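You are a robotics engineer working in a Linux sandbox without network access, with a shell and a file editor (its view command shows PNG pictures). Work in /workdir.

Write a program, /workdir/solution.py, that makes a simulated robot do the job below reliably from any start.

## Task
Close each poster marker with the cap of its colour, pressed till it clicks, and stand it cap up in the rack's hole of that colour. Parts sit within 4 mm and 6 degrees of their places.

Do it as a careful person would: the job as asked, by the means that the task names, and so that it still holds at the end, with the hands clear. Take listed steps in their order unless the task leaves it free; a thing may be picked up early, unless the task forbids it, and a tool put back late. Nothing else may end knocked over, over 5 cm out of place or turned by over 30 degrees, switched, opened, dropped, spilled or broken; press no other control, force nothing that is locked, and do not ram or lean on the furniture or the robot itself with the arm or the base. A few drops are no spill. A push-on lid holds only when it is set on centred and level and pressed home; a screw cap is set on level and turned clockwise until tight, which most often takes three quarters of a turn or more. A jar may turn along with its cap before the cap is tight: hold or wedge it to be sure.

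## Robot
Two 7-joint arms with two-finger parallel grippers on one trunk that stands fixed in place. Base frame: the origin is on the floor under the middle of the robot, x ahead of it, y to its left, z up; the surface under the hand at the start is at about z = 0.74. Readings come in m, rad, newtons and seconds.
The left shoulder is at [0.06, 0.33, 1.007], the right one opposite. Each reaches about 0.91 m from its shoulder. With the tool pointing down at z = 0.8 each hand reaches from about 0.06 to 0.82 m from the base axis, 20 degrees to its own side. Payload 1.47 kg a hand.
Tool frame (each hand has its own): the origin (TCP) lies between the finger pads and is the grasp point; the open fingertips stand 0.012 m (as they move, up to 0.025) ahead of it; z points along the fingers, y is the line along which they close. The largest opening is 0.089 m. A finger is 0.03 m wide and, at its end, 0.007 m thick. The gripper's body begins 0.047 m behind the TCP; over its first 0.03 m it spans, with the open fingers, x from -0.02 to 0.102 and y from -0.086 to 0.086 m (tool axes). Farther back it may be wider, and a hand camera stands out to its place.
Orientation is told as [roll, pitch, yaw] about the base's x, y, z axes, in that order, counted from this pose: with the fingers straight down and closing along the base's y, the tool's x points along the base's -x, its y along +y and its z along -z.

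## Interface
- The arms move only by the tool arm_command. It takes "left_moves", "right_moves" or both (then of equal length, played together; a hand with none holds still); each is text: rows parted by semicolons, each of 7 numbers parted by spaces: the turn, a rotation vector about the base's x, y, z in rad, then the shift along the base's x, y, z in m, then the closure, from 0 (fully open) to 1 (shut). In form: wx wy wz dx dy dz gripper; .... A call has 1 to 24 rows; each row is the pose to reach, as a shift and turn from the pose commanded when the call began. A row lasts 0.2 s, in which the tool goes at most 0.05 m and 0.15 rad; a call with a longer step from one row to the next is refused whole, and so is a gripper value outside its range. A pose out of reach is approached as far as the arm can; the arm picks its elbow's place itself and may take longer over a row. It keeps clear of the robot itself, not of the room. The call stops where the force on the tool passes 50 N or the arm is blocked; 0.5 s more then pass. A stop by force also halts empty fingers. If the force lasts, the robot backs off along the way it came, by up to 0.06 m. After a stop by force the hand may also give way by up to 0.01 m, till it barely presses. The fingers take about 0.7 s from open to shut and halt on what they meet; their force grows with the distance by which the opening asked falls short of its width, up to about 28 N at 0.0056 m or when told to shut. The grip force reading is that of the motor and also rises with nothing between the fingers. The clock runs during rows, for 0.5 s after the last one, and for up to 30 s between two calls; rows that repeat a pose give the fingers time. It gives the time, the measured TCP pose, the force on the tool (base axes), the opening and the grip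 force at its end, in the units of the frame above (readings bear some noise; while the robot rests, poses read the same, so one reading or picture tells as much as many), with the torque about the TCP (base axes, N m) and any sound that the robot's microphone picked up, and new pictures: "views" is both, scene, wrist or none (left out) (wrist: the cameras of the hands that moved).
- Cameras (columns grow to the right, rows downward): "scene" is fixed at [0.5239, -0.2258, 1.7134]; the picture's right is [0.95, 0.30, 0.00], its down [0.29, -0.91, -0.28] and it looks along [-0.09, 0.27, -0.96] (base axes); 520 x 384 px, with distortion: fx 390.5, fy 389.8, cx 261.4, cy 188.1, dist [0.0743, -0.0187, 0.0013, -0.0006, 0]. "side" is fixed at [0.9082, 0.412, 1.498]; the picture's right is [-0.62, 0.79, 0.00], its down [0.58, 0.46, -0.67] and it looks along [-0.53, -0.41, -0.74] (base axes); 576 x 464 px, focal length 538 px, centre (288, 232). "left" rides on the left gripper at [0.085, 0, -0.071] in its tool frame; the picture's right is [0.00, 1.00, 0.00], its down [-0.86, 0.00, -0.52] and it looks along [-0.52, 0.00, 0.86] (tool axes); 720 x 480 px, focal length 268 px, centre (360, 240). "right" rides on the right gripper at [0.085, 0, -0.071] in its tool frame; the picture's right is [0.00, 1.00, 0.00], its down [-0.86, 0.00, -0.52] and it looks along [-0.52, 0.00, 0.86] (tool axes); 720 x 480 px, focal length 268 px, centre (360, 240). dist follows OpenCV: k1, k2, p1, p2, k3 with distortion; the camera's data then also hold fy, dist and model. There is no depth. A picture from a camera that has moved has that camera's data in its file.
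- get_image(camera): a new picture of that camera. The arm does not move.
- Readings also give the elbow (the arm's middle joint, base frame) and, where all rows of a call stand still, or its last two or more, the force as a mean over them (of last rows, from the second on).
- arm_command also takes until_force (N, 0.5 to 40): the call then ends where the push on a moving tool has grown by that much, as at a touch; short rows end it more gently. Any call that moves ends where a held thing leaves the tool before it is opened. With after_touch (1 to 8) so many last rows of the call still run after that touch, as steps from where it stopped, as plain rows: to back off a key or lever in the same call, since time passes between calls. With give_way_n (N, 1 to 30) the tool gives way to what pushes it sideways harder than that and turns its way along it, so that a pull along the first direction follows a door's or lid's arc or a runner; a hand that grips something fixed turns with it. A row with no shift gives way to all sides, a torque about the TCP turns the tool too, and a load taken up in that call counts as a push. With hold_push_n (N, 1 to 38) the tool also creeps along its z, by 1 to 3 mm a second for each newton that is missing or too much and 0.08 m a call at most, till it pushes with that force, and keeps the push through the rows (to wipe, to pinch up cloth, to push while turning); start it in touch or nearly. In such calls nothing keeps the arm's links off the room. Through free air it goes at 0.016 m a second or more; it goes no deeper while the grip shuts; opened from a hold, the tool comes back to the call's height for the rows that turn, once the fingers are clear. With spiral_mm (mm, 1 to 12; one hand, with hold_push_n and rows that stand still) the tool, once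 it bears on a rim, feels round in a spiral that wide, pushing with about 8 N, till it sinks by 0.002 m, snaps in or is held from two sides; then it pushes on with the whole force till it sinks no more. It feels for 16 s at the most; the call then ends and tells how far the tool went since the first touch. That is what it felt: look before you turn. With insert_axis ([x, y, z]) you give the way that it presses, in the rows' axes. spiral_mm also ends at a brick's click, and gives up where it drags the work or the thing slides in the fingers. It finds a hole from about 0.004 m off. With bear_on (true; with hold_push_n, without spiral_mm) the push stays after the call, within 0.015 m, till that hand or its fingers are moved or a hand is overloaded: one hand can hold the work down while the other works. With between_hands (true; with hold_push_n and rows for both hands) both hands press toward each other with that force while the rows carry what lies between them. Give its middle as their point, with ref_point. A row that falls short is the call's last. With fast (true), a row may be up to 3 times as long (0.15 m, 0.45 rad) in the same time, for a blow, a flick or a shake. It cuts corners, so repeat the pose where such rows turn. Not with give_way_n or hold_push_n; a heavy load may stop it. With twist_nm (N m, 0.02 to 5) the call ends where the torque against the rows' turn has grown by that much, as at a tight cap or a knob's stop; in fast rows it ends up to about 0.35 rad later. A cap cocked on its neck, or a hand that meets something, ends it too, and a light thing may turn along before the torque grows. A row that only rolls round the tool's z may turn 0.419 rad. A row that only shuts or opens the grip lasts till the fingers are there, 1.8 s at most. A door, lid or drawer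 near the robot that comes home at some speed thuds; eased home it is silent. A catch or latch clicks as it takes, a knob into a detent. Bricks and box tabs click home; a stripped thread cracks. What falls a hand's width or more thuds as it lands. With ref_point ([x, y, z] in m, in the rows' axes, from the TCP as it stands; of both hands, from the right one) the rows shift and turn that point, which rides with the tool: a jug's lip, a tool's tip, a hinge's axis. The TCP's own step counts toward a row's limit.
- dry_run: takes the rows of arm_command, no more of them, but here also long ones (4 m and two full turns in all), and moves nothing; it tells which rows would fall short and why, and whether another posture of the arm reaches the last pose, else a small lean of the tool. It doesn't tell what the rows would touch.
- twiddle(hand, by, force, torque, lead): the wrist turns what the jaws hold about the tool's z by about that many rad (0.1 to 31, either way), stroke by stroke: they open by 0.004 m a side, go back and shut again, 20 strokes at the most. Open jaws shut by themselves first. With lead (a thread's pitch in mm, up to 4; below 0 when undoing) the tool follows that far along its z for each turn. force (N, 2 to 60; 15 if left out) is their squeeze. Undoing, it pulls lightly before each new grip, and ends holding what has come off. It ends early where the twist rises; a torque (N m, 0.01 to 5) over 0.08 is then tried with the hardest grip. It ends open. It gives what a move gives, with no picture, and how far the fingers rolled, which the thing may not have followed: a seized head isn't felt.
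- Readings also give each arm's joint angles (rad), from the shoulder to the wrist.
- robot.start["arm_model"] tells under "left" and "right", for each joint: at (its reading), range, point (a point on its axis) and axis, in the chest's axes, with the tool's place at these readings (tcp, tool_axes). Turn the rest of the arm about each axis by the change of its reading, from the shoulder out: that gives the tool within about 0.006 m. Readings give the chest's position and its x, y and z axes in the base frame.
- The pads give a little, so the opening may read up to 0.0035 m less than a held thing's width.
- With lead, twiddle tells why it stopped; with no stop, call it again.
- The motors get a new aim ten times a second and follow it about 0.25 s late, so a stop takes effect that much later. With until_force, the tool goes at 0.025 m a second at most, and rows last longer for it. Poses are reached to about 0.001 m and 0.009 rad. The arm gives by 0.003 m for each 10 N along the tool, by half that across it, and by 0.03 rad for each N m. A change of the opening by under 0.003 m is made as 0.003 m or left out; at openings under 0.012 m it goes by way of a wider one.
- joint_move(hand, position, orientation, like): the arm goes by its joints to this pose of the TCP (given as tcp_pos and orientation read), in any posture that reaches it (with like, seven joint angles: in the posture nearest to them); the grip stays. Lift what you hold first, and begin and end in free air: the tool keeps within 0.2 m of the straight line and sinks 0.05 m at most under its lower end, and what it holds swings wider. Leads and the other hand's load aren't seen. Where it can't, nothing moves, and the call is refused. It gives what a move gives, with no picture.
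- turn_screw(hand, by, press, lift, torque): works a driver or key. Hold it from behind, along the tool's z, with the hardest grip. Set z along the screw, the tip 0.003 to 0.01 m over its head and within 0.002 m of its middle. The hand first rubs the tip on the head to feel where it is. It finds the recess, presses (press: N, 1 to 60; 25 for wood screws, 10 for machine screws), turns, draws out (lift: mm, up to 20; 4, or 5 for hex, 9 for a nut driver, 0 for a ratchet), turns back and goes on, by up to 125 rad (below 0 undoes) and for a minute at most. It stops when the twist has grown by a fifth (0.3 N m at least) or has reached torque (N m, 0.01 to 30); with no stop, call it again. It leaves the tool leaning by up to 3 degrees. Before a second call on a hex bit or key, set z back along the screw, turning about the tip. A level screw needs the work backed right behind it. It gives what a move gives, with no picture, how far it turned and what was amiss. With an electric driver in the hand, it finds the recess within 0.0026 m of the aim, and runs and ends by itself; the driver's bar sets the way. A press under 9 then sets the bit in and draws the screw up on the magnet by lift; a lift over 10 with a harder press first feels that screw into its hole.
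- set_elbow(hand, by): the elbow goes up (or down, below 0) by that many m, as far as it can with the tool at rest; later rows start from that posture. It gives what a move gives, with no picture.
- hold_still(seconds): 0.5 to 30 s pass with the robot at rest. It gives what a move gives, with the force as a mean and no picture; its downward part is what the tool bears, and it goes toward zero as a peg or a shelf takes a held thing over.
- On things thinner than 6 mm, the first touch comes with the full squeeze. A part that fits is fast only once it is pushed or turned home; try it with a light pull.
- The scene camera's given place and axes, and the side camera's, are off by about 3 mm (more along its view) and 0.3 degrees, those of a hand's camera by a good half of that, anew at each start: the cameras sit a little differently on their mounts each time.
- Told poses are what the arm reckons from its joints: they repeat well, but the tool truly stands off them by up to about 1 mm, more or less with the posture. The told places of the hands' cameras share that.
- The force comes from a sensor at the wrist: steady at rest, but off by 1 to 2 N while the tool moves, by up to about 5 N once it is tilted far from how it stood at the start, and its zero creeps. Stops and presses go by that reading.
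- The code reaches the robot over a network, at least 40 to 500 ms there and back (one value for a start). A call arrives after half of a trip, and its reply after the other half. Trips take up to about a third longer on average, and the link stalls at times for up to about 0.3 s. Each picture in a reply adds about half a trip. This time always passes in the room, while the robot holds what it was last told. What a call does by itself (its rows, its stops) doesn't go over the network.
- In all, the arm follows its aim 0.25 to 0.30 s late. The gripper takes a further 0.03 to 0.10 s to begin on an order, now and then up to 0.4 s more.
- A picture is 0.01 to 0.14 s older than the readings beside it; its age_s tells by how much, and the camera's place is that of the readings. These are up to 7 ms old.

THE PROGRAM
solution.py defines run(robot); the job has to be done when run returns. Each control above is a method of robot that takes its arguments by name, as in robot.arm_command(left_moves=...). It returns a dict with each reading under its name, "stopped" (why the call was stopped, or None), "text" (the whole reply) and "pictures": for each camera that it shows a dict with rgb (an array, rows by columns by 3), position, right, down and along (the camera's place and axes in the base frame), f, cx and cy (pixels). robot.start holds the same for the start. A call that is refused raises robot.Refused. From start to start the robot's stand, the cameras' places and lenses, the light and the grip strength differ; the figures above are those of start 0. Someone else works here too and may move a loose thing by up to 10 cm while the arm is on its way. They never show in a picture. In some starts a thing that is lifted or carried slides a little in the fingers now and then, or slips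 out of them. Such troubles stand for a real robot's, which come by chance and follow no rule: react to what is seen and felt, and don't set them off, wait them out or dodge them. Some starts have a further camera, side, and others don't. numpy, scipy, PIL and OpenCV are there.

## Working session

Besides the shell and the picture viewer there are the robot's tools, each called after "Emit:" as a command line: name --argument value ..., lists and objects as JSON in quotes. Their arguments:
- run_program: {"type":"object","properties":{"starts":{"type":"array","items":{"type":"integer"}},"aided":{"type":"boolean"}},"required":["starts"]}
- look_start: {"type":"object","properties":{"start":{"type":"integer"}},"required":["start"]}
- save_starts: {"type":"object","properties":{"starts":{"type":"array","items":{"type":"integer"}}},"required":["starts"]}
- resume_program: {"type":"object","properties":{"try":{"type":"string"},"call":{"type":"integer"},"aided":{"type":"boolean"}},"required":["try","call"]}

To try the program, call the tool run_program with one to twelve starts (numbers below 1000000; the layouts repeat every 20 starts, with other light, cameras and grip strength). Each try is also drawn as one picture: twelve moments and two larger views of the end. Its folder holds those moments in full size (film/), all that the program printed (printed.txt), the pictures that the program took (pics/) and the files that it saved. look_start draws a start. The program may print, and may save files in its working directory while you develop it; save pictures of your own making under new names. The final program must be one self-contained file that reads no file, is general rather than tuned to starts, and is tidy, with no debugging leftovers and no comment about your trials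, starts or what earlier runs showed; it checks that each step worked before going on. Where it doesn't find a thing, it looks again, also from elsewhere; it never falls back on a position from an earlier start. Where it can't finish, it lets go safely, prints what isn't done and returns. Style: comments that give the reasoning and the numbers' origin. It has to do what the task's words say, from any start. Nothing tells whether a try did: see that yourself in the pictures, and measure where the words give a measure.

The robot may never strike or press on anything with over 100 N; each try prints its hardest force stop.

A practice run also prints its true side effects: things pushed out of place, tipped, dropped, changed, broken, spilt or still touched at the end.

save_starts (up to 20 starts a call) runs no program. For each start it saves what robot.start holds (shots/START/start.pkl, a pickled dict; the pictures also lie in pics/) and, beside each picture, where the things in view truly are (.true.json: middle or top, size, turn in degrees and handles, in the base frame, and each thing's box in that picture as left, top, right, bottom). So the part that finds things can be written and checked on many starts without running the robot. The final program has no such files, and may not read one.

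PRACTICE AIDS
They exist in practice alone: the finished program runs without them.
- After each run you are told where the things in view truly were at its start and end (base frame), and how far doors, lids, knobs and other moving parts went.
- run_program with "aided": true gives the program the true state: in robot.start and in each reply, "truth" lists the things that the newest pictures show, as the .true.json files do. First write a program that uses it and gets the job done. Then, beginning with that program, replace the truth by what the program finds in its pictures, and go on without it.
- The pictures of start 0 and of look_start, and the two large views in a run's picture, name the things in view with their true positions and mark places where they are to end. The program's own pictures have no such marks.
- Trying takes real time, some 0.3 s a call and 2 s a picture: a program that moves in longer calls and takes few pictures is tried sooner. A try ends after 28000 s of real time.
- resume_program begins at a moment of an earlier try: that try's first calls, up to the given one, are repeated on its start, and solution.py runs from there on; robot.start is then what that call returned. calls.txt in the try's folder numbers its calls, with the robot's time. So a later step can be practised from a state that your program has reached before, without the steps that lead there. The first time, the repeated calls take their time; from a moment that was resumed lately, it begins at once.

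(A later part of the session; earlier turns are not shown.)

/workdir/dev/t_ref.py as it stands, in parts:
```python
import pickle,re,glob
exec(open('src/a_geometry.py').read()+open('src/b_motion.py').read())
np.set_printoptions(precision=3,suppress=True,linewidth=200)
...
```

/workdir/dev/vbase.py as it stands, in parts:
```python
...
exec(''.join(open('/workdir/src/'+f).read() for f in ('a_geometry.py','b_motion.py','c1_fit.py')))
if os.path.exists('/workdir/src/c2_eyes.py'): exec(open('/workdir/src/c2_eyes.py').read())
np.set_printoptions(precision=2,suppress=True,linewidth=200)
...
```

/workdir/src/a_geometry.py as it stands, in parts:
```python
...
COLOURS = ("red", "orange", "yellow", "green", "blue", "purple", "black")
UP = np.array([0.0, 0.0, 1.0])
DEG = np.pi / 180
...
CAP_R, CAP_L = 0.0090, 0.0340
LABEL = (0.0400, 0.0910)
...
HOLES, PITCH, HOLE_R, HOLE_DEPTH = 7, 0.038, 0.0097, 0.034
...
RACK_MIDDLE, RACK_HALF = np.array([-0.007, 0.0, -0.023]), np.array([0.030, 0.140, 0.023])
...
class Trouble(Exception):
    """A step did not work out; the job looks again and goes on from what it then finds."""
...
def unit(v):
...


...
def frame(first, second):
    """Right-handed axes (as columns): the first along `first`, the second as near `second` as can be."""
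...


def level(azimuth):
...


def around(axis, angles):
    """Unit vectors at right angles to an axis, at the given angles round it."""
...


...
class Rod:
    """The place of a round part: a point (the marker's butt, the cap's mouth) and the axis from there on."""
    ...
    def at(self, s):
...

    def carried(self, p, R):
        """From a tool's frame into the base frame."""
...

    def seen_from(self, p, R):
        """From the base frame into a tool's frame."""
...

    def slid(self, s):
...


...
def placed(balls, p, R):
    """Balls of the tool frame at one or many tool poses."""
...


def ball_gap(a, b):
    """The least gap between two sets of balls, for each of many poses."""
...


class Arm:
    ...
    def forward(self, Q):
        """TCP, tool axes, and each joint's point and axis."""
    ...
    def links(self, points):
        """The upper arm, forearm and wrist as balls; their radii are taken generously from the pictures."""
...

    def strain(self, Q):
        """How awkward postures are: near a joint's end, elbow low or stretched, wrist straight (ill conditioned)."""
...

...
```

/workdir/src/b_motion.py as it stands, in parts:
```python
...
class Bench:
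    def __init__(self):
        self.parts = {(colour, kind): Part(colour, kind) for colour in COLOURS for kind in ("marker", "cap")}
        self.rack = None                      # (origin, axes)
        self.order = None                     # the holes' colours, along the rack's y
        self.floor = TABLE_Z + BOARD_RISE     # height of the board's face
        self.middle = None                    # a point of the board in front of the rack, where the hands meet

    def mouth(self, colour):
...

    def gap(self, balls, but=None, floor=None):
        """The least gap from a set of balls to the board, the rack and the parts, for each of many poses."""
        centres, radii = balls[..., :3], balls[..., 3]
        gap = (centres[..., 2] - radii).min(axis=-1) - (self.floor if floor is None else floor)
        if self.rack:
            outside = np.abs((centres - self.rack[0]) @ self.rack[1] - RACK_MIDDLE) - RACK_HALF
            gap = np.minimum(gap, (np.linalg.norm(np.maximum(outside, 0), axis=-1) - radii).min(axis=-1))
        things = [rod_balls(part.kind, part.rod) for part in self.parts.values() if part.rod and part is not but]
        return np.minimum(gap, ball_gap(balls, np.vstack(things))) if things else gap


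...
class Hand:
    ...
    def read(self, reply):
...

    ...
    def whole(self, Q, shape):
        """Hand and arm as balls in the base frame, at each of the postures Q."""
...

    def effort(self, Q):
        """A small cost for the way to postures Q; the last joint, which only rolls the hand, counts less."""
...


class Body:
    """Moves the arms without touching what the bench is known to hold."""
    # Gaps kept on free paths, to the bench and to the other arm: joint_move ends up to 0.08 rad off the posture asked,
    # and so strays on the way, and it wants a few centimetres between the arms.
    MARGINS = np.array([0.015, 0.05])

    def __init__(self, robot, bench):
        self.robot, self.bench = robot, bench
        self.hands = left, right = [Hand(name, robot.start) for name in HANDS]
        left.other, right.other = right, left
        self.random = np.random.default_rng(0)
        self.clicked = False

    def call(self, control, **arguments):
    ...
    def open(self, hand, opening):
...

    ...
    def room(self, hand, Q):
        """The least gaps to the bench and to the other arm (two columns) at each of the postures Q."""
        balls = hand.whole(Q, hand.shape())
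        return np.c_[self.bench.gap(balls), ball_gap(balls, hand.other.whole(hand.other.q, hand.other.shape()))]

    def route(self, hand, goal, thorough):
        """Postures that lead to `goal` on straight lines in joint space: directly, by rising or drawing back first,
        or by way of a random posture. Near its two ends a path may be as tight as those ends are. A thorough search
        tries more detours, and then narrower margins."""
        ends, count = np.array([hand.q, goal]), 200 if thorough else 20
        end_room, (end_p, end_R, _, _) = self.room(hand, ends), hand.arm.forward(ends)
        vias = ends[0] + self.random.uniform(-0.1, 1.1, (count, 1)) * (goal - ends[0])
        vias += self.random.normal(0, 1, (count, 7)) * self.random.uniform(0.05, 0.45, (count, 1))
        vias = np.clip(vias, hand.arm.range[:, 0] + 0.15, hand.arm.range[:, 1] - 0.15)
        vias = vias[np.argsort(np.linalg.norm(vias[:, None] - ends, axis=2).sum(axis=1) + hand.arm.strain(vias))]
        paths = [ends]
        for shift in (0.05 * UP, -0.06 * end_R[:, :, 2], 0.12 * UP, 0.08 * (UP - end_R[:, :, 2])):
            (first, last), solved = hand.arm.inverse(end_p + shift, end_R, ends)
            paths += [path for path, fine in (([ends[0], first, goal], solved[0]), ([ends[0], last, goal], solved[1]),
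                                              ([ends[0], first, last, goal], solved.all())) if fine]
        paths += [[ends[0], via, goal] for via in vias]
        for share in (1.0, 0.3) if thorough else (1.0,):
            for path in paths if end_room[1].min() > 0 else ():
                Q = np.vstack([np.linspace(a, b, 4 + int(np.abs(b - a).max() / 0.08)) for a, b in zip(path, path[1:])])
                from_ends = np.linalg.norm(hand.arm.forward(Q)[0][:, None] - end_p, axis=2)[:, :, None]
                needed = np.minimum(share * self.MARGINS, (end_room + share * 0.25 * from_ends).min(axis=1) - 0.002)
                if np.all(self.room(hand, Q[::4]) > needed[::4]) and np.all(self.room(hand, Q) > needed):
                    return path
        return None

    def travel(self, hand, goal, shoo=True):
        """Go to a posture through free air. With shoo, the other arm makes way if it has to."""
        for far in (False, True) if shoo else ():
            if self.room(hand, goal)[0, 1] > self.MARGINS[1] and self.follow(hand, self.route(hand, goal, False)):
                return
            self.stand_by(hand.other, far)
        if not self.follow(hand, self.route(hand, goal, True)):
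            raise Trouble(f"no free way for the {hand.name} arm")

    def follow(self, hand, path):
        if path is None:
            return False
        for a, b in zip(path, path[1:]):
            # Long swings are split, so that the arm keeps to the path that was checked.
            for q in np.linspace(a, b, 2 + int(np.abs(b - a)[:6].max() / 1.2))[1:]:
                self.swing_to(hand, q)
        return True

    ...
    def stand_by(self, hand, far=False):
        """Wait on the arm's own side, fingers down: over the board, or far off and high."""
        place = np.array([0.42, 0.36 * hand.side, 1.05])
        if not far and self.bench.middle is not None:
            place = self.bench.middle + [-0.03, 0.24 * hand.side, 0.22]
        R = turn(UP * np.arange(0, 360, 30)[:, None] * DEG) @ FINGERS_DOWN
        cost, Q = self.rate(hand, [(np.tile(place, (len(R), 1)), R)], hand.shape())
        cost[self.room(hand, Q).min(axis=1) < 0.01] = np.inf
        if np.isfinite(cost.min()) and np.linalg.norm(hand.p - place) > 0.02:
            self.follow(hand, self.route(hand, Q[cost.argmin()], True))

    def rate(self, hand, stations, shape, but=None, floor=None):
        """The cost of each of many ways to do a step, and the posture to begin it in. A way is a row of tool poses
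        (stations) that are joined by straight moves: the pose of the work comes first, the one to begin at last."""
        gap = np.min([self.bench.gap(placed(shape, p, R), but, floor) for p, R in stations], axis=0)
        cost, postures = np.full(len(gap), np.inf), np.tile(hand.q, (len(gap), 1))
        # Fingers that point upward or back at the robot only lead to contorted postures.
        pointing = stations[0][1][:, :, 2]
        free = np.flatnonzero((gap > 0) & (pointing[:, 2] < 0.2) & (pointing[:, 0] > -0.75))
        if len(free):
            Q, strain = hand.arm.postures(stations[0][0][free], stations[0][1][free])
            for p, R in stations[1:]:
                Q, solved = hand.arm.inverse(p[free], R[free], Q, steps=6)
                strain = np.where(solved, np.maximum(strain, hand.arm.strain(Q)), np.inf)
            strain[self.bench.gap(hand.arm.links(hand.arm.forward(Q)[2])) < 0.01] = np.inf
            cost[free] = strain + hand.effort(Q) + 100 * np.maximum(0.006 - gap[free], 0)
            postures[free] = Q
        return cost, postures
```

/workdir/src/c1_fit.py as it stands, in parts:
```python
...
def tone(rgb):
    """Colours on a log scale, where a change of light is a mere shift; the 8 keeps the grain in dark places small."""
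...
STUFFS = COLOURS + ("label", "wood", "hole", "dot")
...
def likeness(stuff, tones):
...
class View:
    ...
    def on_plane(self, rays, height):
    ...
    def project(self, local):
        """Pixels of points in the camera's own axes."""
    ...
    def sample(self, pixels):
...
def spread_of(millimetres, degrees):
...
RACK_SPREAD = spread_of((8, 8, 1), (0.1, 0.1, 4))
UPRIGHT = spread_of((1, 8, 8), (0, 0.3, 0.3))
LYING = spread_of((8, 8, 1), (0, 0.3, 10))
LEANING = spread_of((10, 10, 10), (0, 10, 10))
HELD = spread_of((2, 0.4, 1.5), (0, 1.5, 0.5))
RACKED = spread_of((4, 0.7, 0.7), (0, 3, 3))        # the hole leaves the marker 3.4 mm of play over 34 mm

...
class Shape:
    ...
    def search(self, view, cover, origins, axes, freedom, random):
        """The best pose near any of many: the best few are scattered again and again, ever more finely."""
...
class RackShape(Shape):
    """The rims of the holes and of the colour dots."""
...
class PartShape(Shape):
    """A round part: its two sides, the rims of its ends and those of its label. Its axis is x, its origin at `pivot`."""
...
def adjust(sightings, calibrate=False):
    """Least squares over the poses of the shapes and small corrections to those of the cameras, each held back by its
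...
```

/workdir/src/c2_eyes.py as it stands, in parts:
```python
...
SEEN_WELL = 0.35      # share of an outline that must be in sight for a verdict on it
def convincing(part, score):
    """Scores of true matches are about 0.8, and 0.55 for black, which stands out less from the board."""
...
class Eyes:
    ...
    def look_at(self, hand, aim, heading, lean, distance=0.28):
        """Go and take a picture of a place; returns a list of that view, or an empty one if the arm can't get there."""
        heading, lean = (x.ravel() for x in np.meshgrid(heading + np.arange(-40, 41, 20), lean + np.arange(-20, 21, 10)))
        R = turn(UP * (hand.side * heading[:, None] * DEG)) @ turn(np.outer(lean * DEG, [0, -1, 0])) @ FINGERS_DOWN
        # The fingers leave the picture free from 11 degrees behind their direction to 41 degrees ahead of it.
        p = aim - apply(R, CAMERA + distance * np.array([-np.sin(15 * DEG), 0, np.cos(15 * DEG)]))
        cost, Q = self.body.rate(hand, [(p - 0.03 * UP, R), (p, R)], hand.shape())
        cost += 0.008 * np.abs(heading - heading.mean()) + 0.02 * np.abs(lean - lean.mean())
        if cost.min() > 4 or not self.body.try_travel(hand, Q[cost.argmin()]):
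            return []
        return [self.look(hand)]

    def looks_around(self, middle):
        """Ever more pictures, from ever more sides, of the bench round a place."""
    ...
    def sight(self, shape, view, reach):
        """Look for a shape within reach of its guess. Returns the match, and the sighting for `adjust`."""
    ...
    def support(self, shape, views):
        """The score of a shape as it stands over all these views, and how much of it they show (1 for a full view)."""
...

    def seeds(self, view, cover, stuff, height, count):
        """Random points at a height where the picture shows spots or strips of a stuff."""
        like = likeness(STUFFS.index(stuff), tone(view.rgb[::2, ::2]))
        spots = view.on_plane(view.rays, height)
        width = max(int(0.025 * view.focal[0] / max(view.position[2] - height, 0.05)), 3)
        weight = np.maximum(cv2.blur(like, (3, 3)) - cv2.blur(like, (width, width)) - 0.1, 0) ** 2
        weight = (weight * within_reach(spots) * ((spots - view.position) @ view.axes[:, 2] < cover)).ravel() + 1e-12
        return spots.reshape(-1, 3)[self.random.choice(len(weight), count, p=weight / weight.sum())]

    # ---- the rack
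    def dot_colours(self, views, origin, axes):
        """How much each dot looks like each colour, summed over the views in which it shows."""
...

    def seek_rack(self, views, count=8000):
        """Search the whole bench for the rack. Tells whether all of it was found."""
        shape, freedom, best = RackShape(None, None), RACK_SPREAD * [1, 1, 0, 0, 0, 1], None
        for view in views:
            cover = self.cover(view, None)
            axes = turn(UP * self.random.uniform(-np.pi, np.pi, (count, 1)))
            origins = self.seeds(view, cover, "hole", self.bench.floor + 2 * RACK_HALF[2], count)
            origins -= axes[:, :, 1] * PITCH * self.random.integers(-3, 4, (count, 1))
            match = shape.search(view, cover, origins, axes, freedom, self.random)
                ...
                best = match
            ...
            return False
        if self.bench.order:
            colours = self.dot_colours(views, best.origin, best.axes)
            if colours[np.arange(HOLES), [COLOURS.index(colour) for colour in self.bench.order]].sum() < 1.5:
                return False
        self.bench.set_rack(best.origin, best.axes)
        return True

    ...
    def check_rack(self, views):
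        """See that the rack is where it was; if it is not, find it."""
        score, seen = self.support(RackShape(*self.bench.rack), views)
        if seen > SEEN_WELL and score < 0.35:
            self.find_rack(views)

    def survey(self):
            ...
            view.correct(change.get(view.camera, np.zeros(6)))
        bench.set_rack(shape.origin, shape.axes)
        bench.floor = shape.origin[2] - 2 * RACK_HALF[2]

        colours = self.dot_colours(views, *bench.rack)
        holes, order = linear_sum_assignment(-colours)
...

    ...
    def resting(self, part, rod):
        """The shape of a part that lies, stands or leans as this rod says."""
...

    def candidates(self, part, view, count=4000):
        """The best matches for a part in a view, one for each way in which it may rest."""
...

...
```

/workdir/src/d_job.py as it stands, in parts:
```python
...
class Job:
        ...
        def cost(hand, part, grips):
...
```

View /tmp/m.png

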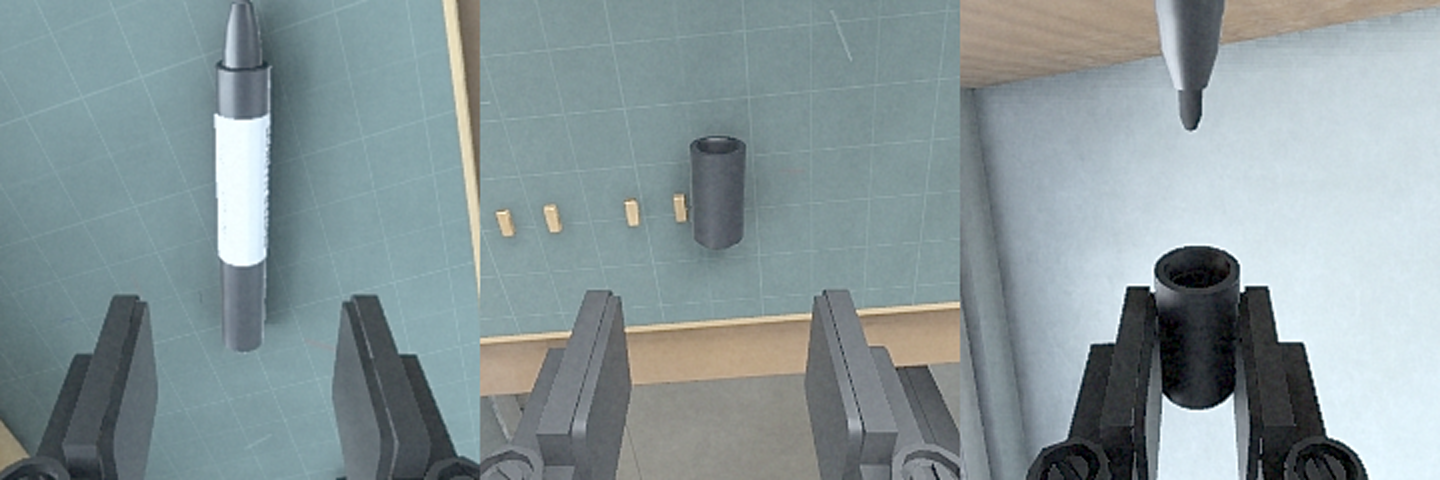

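```bash
cd /workdir && python - <<'E'
import re
def sub(f,a,b,n=1):
    s=open(f).read(); assert s.count(a)>=1,(f,a); assert n==0 or s.count(a)==n,(f,a,s.count(a)); open(f,'w').write(s.replace(a,b))
B='src/b_motion.py'
sub(B,'''        self.middle = None                    # a point of the board in front of the rack, where the hands meet
''','''        self.middle = np.array([0.6, 0.0, self.floor])     # where the hands meet; at first the middle of their reach

    def set_rack(self, origin, axes):
        """The hands meet 0.11 m in front of the rack, which leaves their bodies room beside the markers in it."""
        self.rack, self.middle = (origin, axes), np.r_[origin[0] - 0.11, origin[1], self.floor]
        for part in self.parts.values():
            if part.racked:
                part.rod = self.seat(part.colour)
''')
sub(B,'''    def gap(self, balls, but=None, floor=None):
        """The least gap from a set of balls to the board, the rack and the parts, for each of many poses."""
        centres, radii = balls[..., :3], balls[..., 3]
        gap = (centres[..., 2] - radii).min(axis=-1) - (self.floor if floor is None else floor)
        if self.rack:
            outside = np.abs((centres - self.rack[0]) @ self.rack[1] - RACK_MIDDLE) - RACK_HALF
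            gap = np.minimum(gap, (np.linalg.norm(np.maximum(outside, 0), axis=-1) - radii).min(axis=-1))
''','''    def seat(self, colour):
        return Rod(self.mouth(colour) - HOLE_DEPTH * UP, UP)

    def height(self, balls):
        """How far a set of balls is above the board, for each of many poses."""
        return (balls[..., 2] - balls[..., 3]).min(axis=-1) - self.floor

    def gap(self, balls, but=None):
        """The least gap from a set of balls to the rack and the parts, for each of many poses."""
        gap = np.ones(balls.shape[:-2])
        if self.rack:
            outside = np.abs((balls[..., :3] - self.rack[0]) @ self.rack[1] - RACK_MIDDLE) - RACK_HALF
            gap = (np.linalg.norm(np.maximum(outside, 0), axis=-1) - balls[..., 3]).min(axis=-1)
''')
sub(B,'''    # Gaps kept on free paths, to the bench and to the other arm: joint_move ends up to 0.08 rad off the posture asked,
    # and so strays on the way, and it wants a few centimetres between the arms.
    MARGINS = np.array([0.015, 0.05])
''','''    # Gaps kept on free paths. That to the board clears a standing cap, wherever someone may have put it. That to known
    # things allows for joint_move, which ends up to 0.08 rad off the posture asked and so strays on the way; it also
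    # wants a few centimetres between the arms. From a tight end of a path, each gap has to grow at the rate below it.
    MARGINS = np.array([0.06, 0.025, 0.05])
    WIDENING = np.array([0.5, 0.25, 0.25])
''')
sub(B,'''        """The least gaps to the bench and to the other arm (two columns) at each of the postures Q."""
        balls = hand.whole(Q, hand.shape())
        return np.c_[self.bench.gap(balls), ball_gap(balls, hand.other.whole(hand.other.q, hand.other.shape()))]
''','''        """The least gaps to the board, the things on it and the other arm (three columns) at each of the postures Q."""
        balls, other = hand.whole(Q, hand.shape()), hand.other.whole(hand.other.q, hand.other.shape())
        return np.c_[self.bench.height(balls), self.bench.gap(balls), ball_gap(balls, other)]
''')
sub(B,'''(end_room + share * 0.25 * from_ends).min(axis=1) - 0.002)''','''(end_room + share * self.WIDENING * from_ends).min(axis=1))
                needed -= 0.002''')
sub(B,'''    def travel(self, hand, goal, shoo=True):
        """Go to a posture through free air. With shoo, the other arm makes way if it has to."""
        for far in (False, True) if shoo else ():
            if self.room(hand, goal)[0, 1] > self.MARGINS[1] and self.follow(hand, self.route(hand, goal, False)):
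                return
            self.stand_by(hand.other, far)
        if not self.follow(hand, self.route(hand, goal, True)):
            raise Trouble(f"no free way for the {hand.name} arm")
''','''    def try_travel(self, hand, goal, shoo=True):
        """Go to a posture through free air, if there is a way. With shoo, the other arm makes way if it has to."""
        for far in (False, True) if shoo else ():
            if self.room(hand, goal)[0, 2] > self.MARGINS[2] and self.follow(hand, self.route(hand, goal, False)):
                return True
            self.stand_by(hand.other, far)
        return self.follow(hand, self.route(hand, goal, True))

    def travel(self, hand, goal, shoo=True):
        if not self.try_travel(hand, goal, shoo):
            raise Trouble(f"no free way for the {hand.name} arm")
''')
sub(B,'''            # Long swings are split, so that the arm keeps to the path that was checked.
            for q in np.linspace(a, b, 2 + int(np.abs(b - a)[:6].max() / 1.2))[1:]:
''','''            # Long swings are split, the more so near things, so that the arm keeps to the path that was checked.
            near = self.room(hand, np.linspace(a, b, 9))[:, 1].min() < 0.05
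            longest = np.abs((b - a) * [1, 1, 1, 1, 1, 1, 0.6]).max()
            for q in np.linspace(a, b, 2 + int(longest / (0.6 if near else 1.1)))[1:]:
''')
sub(B,'''        place = np.array([0.42, 0.36 * hand.side, 1.05])
        if not far and self.bench.middle is not None:
            place = self.bench.middle + [-0.03, 0.24 * hand.side, 0.22]
''','''        place = np.array([0.42, 0.36 * hand.side, 1.05]) if far else self.bench.middle + [-0.03, 0.24 * hand.side, 0.22]
''')
sub(B,'''    def rate(self, hand, stations, shape, but=None, floor=None):
        """The cost of each of many ways to do a step, and the posture to begin it in. A way is a row of tool poses
        (stations) that are joined by straight moves: the pose of the work comes first, the one to begin at last."""
        gap = np.min([self.bench.gap(placed(shape, p, R), but, floor) for p, R in stations], axis=0)
''','''    def rate(self, hand, stations, shape, but=None, sink=0.0):
        """The cost of each of many ways to do a step, and the posture to begin it in. A way is a row of tool poses
        (stations) that are joined by straight moves: the pose of the work comes first, the one to begin at last.
        Where the board is meant to be touched, it is taken to lie lower by `sink`."""
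        balls = [placed(shape, p, R) for p, R in stations]
        aside = np.min([self.bench.gap(at_station, but) for at_station in balls], axis=0)
        gap = np.minimum(aside, np.min([self.bench.height(at_station) for at_station in balls], axis=0) + sink)
''')
sub(B,'''            strain[self.bench.gap(hand.arm.links(hand.arm.forward(Q)[2])) < 0.01] = np.inf
            cost[free] = strain + hand.effort(Q) + 100 * np.maximum(0.006 - gap[free], 0)
''','''            links = hand.arm.links(hand.arm.forward(Q)[2])
            strain[np.minimum(self.bench.gap(links), self.bench.height(links)) < 0.01] = np.inf
            cost[free] = strain + hand.effort(Q) + (100 * np.maximum(0.006 - gap, 0) + 15 * np.maximum(0.02 - aside, 0))[free]
''')
C='src/c2_eyes.py'
sub(C,'[(p - 0.03 * UP, R), (p, R)]','[(p - 0.07 * UP, R), (p, R)]')
sub(C,'''    def seeds(self, view, cover, stuff, height, count):
        """Random points at a height where the picture shows spots or strips of a stuff."""
        like = likeness(STUFFS.index(stuff), tone(view.rgb[::2, ::2]))
        spots = view.on_plane(view.rays, height)
        width = max(int(0.025 * view.focal[0] / max(view.position[2] - height, 0.05)), 3)
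''','''    def seeds(self, view, cover, stuff, heights):
        """Random points, one at each of these heights, where the picture shows spots or strips of a stuff."""
        like = likeness(STUFFS.index(stuff), tone(view.rgb[::2, ::2]))
        spots = view.on_plane(view.rays, heights.mean())
        width = max(int(0.025 * view.focal[0] / max(view.position[2] - heights.mean(), 0.05)), 3)
''')
sub(C,'''        return spots.reshape(-1, 3)[self.random.choice(len(weight), count, p=weight / weight.sum())]
''','''        chosen = self.random.choice(len(weight), len(heights), p=weight / weight.sum())
        return view.on_plane(view.rays.reshape(-1, 3)[chosen], heights)
''')
sub(C,'"hole", self.bench.floor + 2 * RACK_HALF[2], count)','"hole", np.full(count, self.bench.floor + 2 * RACK_HALF[2]))')
sub(C,'''        if self.bench.order:
            colours = self.dot_colours(views, best.origin, best.axes)
            if colours[np.arange(HOLES), [COLOURS.index(colour) for colour in self.bench.order]].sum() < 1.5:
                return False
''','''        if self.bench.order and self.out_of_step(views, best.origin, best.axes):
            return False
''')
sub(C,'''    def seek_rack(self''','''    def out_of_step(self, views, origin, axes):
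        """Whether the dots' colours fit the known order clearly better when shifted by whole holes."""
        colours = self.dot_colours(views, origin, axes)[:, [COLOURS.index(colour) for colour in self.bench.order]]
        return max(np.trace(colours, shift) for shift in (-3, -2, -1, 1, 2, 3)) > np.trace(colours) + 0.7

    def seek_rack(self''')
sub(C,'if seen > SEEN_WELL and score < 0.35:','if seen > SEEN_WELL and score < 0.25 or self.out_of_step(views, *self.bench.rack):')
sub(C,'''        bench.set_rack(shape.origin, shape.axes)
        bench.floor = shape.origin[2] - 2 * RACK_HALF[2]
''','''        bench.floor = shape.origin[2] - 2 * RACK_HALF[2]
        bench.set_rack(shape.origin, shape.axes)
''')
s=open(C).read(); s=s[:s.index('    def candidates(')]
s+='''    def candidates(self, part, view, leaning, count=4000):
        """The best matches for a part in a view: lying and, for a cap, standing; or else leaning on something."""
        cover, random = self.cover(view, part), self.random
        ways = [(np.zeros(count), LYING * [1, 1, 0, 0, 0, 1])]
        if part.kind == "cap":
            ways += [(np.full(count // 4, np.pi / 2), UPRIGHT * [0, 1, 1, 0, 0, 0])]
        if leaning:
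            ways = [(random.uniform(-1, 1, 3 * count), LEANING)]
        for slope, freedom in ways:
            heading = random.uniform(0, 2 * np.pi, len(slope))
            axes = frame(level(heading) * np.cos(slope)[:, None] + UP * np.sin(slope)[:, None], level(heading + np.pi / 2))
            # A marker's seed is on the coloured piece at the butt, or on that at the other end; s counts from the middle.
            s = random.uniform(LABEL[1] - part.length, LABEL[0], len(slope)) % part.length - part.length / 2
            s *= part.kind != "cap"
            heights = part.radius * np.cos(slope) + part.length / 2 * np.abs(np.sin(slope)) + s * np.sin(slope)
            origins = self.seeds(view, cover, part.colour, self.bench.floor + heights) - axes[:, :, 0] * s[:, None]
            shape = PartShape(part, Rod(origins[0], UP), part.length / 2, level(0.0), freedom)
            match = shape.search(view, cover, origins, axes, freedom, random)
            if part.kind != "cap":     # the label alone matches both ways round
                flipped = match.origin + match.axes[:, 0] * (sum(LABEL) - part.length), match.axes * [-1, -1, 1]
                other = shape.search(view, cover, flipped[0][None], flipped[1][None], freedom, random)
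                match = max(match, other, key=lambda match: match.score * match.seen)
            if convincing(part, match.score) and match.seen > SEEN_WELL:
                yield Rod(match.origin, match.axes[:, 0]).slid(-part.length / 2)

    def seek(self, part, views, leaning=False, doubt=0.0):
        """The place of a part that fits all these views best, or None. One picture alone can't always tell a standing
        cap from a lying one, nor a black one from a shadow. The score has to be convincing with `doubt` to spare."""
        best, best_score = None, 0
        for view in views:
            for rod in self.candidates(part, view, leaning):
                score, middle = self.support(self.resting(part, rod), views)[0], rod.at(part.length / 2)
                refuted = any(other is part and np.linalg.norm(middle - place) < 0.012 for other, place in self.mirages)
                if convincing(part, score - doubt) and score > best_score and not refuted:
                    best, best_score = rod, score
            if best and convincing(part, best_score - 0.2):
                break
        return best

    def loose_parts(self):
        """Markers come first, since a cap also fits a marker's coloured end unless that marker is known."""
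        held = [hand.load for hand in self.body.hands]
        return sorted((part for part in self.bench.parts.values() if part not in held and not part.racked),
                      key=lambda part: part.kind == "cap")

    def review(self, views, but=None):
        """Look for the loose parts whose places are unknown, or plainly empty. Till a part is seen elsewhere its old
        place is kept, so that the hands keep off it."""
        for part in self.loose_parts():
            if part.rod is None and part is not but:
                part.rod = self.seek(part, views)
            elif part is not but:
                score, seen = self.support(self.resting(part, part.rod), views)
                if seen > 0.6 and not convincing(part, score + 0.2):
                    part.rod = self.seek(part, views, doubt=0.15) or part.rod

    def find(self, parts):
        """Look, from ever more sides, till the places of these parts are known."""
        looks, count = self.looks_around(self.bench.middle), 0
        while missing := [part for part in parts if part.rod is None and part in self.loose_parts()]:
            views, count = next(looks, None), count + 1
            if views is None:
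                self.mirages.clear()
                raise Trouble(f"the {missing[0]} can't be found")
            for part in missing:
                if part.fast and self.stands(part, views):     # it has dropped into its hole
                    part.rod, part.racked = self.bench.seat(part.colour), True
            self.review(views)
            for part in missing if count > 2 else ():
                part.rod = part.rod or self.seek(part, views, leaning=True, doubt=0.1)

    def settle(self, part, rod, view):
        """The exact place of a part that is about at this rod, or None. It is taken to rest flat on the board unless
        another height or slope fits clearly better."""
        shape, free = self.resting(part, rod), self.resting(part, rod)
        free.spread = LEANING
        (match, sighting), (free_match, free_sighting) = (self.sight(s, view, s.spread) for s in (shape, free))
        if free_match.score > match.score + 0.12 and convincing(part, free_match.score - 0.1):
            shape, match, sighting = free, free_match, free_sighting
        if not convincing(part, match.score) or match.seen < SEEN_WELL:
            return None
        shape.origin, shape.axes = match.origin, match.axes
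        shape.spread = np.where(shape.spread < 0.002, 0.5, 1) * shape.spread
        adjust([sighting])
        return shape.rod

    def mouth_first(self, rod, view):
        """A lying cap's outline is the same both ways round. The end that faces the camera is its mouth if the middle
        of that face is shaded unlike its ring; a closed end is evenly lit."""
        toward = np.sign((view.position - rod.at(CAP_L / 2)) @ rod.axis)
        face = rod.at(CAP_L / 2 * (1 + toward))
        if abs(rod.axis[2]) > 0.7 or abs(unit(view.position - face) @ rod.axis) < 0.3:
            return rod
        spots = face + np.array([0.002, 0.004, 0.0076])[:, None, None] * around(rod.axis, np.arange(12) * 30 * DEG)
        light = tone(view.sample(view.project((spots - view.position) @ view.axes))).mean(axis=-1)
        hollow = np.median(light[2]) - np.percentile(light[:2], 15) > 0.1
        return rod if hollow == (toward < 0) else Rod(rod.at(CAP_L), -rod.axis)

    def update(self, view, part):
        """Place a part exactly from a close view, in which it is looked for anew if it is not where it was thought."""
        was, part.rod = part.rod, None
        rod = self.settle(part, was, view)
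        if rod is None or part.kind == "cap":
            options = [rod] + [self.settle(part, other, view) for other in self.candidates(part, view, False)]
            scores = [self.support(self.resting(part, option), [view])[0] if option else -1 for option in options]
            scores[0] += 0.15     # what is found where it was expected needs less proof
            rod = options[np.argmax(scores)]
        if rod is None or np.linalg.norm(rod.at(part.length / 2) - was.at(part.length / 2)) > 0.025:
            self.mirages.append((part, was.at(part.length / 2)))
        if rod and part.kind == "cap":
            rod = self.mouth_first(rod if rod.axis @ was.axis > 0 or rod.axis[2] > 0.7 else Rod(rod.at(CAP_L), -rod.axis), view)
        part.rod = rod
        self.review([view], but=part)

    # ---- parts in the hands and in the rack

    def held_shape(self, hand, views):
        """The shape of a hand's load, and its sightings. The fingers centre a part between them, so it is looked for in
        their middle plane: near where it was and, as it may have slid, further off."""
        part, grip = hand.load, Rod(hand.grip.base * [1, 0, 1], hand.grip.axis * [1, 0, 1])
        shape = PartShape(part, grip.carried(hand.p, hand.R), hand.held_at, hand.R[:, 1], HELD)
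        shape.lenience = 0.35      # up against the window and the wall its colour is less sure than on the board

        def sight_all(reach):
            results = [self.sight(shape, view, reach) for view in views]
            return [(match, sighting) for match, sighting in results if match.seen > 0.2]

        near = sight_all(HELD_REACH)
        if not near or max(match.score for match, _ in near) < 0.7:
            far = max((match for match, _ in sight_all(SLID_REACH)), key=lambda match: match.score, default=None)
            if far and far.score > max([match.score + 0.12 for match, _ in near] + [0.45]):
                shape.origin, shape.axes, shape.spread = far.origin, far.axes, HELD * [2, 1, 2, 1, 3, 1]
                near = sight_all(HELD_REACH)
        return shape, [sighting for match, sighting in near if match.score > 0.4]

    def measure_held(self, views, with_rack=False):
        """Correct the grips of the hands that took these views and, with_rack, the rack's place, all in one fit."""
        hands = sorted((view.hand for view in views if view.hand.load), key=lambda hand: hand.held_at)
        shapes, sightings = {}, []
        for hand in hands:
            if hand.load not in shapes:
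                shapes[hand.load], seen = self.held_shape(hand, views)
                if not seen:
                    raise Trouble(f"the {hand.load} isn't seen in the {hand.name} hand")
                sightings += seen
        rack = RackShape(*self.bench.rack)
        for view in views if with_rack else ():
            match, sighting = self.sight(rack, view, RACK_SPREAD * [0.5, 0.5, 1, 1, 1, 0.3])
            if convincing(None, match.score) and match.seen > 0.15:
                sightings.append(sighting)
        adjust(sightings)
        self.bench.set_rack(rack.origin, rack.axes)
        for hand in hands:
            hand.grip = shapes[hand.load].rod.seen_from(hand.p, hand.R)

    def stands(self, part, views):
        """Whether any of these views shows a closed marker standing cap up on the floor of its hole."""
        seat = self.bench.seat(part.colour)
        shape = PartShape(part, seat, HOLE_DEPTH / 2, level(0.0), RACKED)
        shape.lenience = 0.35
        for view in views:
            match = self.sight(shape, view, RACKED)[0]
            if match.score > 0.5 and match.seen > 0.25 and np.linalg.norm(match.origin - shape.origin) < 0.008:
                return True
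        return False

    def check_racked(self, parts, views):
        """See that these markers stand in their holes. Those that no look from any side shows there are lost."""
        looks = self.looks_around(self.bench.rack[0])
        while parts := [part for part in parts if not self.stands(part, views)]:
            if (views := next(looks, None)) is None:
                break
            self.check_rack(views)
        for part in parts:
            part.rod, part.racked = None, False
'''
open(C,'w').write(s)
F='src/c1_fit.py'
sub(F,'''HELD = spread_of((2, 0.4, 1.5), (0, 1.5, 0.5))
''','''HELD = spread_of((2, 0.4, 1.5), (0, 1.2, 0.5))
HELD_REACH = spread_of((4, 2, 3), (0, 4, 1.5))      # how far round its guess a held part is looked for
SLID_REACH = spread_of((15, 2, 8), (0, 18, 1.5))
''')
E
cat > dev/build.sh <<'E'
cd /workdir
S="src/a_geometry.py src/b_motion.py src/c1_fit.py src/c2_eyes.py src/d_job.py"
case $1 in
 log) cat $S dev/logger.py $2 > solution.py;;
 final) cat $S > solution.py;;
esac
python -m py_compile solution.py
E
cat dev/t_loc.py dev/t_start.py; ls shots/0 shots/0/* | head -30
```

```text
exec(open('/workdir/dev/vbase.py').read())
rng=np.random.default_rng(0); CS=np.r_[[0.002]*3,[0.2*DEG]*3]
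for run in sys.argv[1:]:
    d=load(run); res={}
    for i,e in enumerate(d['log']):
        if e['camera'] not in HANDS or not e['tag'].endswith('pick'): continue
        body,bench=state(d,e); t0=time.time(); v=view_of(body,e); t1=time.time(); hand=v.hand
        part=min((p for p in bench.parts.values() if p.rod and p.colour==e['colour']),key=lambda p:np.linalg.norm(p.rod.base-hand.p))
        up=part.rod.axis[2]>.5
        sp=[.0007,.006,.006,1e-4,.3*DEG,.3*DEG] if up else [.006,.006,.0007,1e-4,.3*DEG,6*DEG]
        off=np.r_[rng.normal(0,.004,2),0]; rod=Rod(part.rod.base+off,turn(UP*rng.normal(0,3*DEG))@part.rod.axis)
        sh=PartShape(part,rod,part.length/2,level(0.) if up else np.cross(UP,rod.axis),sp)
        cover=v.cover([rod_balls(p.kind,p.rod) for p in bench.parts.values() if p.rod and p is not part],bench.rack); t2=time.time()
        sc,o,A=sh.search(v,cover,*sh.scattered(sh.origin[None],sh.axes[None],500,sh.spread*1.5,rng),rng); t3=time.time()
        px,w=sh.edges(v,cover,o,A); x=adjust([(sh,v,px,w)],CS); t4=time.time()
        err=centre(part,sh.rod)-true_centre(e,part)
        print(run,i,e['camera'],part,'score %.2f'%sc,'err',err*1e3,'tool',hand.R.T@err*1e3,'ang %.1f'%np.degrees(np.linalg.norm(swing(sh.rod.axis,part.rod.axis))),'cam',x[0,:3]*1e3,'t %.2f %.2f %.2f %.2f'%(t1-t0,t2-t1,t3-t2,t4-t3))
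        if part.colour=='black': cv2.imwrite(f'/tmp/b_{part.kind}.png',draw(v,[(px,w)],cover=cover)[...,::-1])
exec(open('/workdir/dev/vbase.py').read())
import json
for n in map(int,sys.argv[1:]):
    d=pickle.load(open(f'/workdir/shots/{n}/start.pkl','rb')); tr={}
    for f in glob.glob(f'/workdir/shots/{n}/pics/*.true.json'):
        j=json.load(open(f)); j=j if isinstance(j,list) else j.get('things',j)
        for t in j: tr[t['name']]=t
    for cam,pic in d['pictures'].items():
        bench=Bench(); body=Body(FakeRobot(d),bench); eyes=Eyes(body,bench); t0=time.time()
        v=eyes.view(cam,pic); m=eyes.seek_rack(v); out='%d %-5s rack %.2f '%(n,cam,m.score)
        if 'marker rack' in tr:
            c=np.array(tr['marker rack']['centre'])+[.0062,0,.023]; out+='%3.0f,%4.0f |'%(np.linalg.norm(m.origin-c)*1e3,np.degrees(np.arctan2(m.axes[1,0],m.axes[0,0]))); bench.rack=(c,np.eye(3))
        for kind in ('marker','cap'):
            for col in COLOURS:
                p=bench.parts[col,kind]; sc,rod=eyes.seek(p,v); name=col+' poster marker'+(' cap' if kind=='cap' else '')
                if name not in tr: out+='  ?%2d'%(sc*100); continue
                ax=UP if kind=='cap' else level(0.)*(-1 if col in('purple','black') else 1)
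                ok=np.linalg.norm(centre(p,rod)-tr[name]['centre'])<0.012 and rod.axis@ax>.9
                out+=' %s%2d'%(' ' if ok else 'X',min(sc*100,99))
                p.rod=Rod(np.array(tr[name]['centre'])-ax*p.length/2,ax)
            out+=' |'
        print(out,'%.1fs'%(time.time()-t0))
shots/0/start.pkl

shots/0:
pics
start.pkl

shots/0/pics:
000_left.json
000_left.png
000_left.true.json
000_right.json
000_right.png
000_right.true.json
000_scene.json
000_scene.png
000_scene.true.json
000_side.json
000_side.png
000_side.true.json
```

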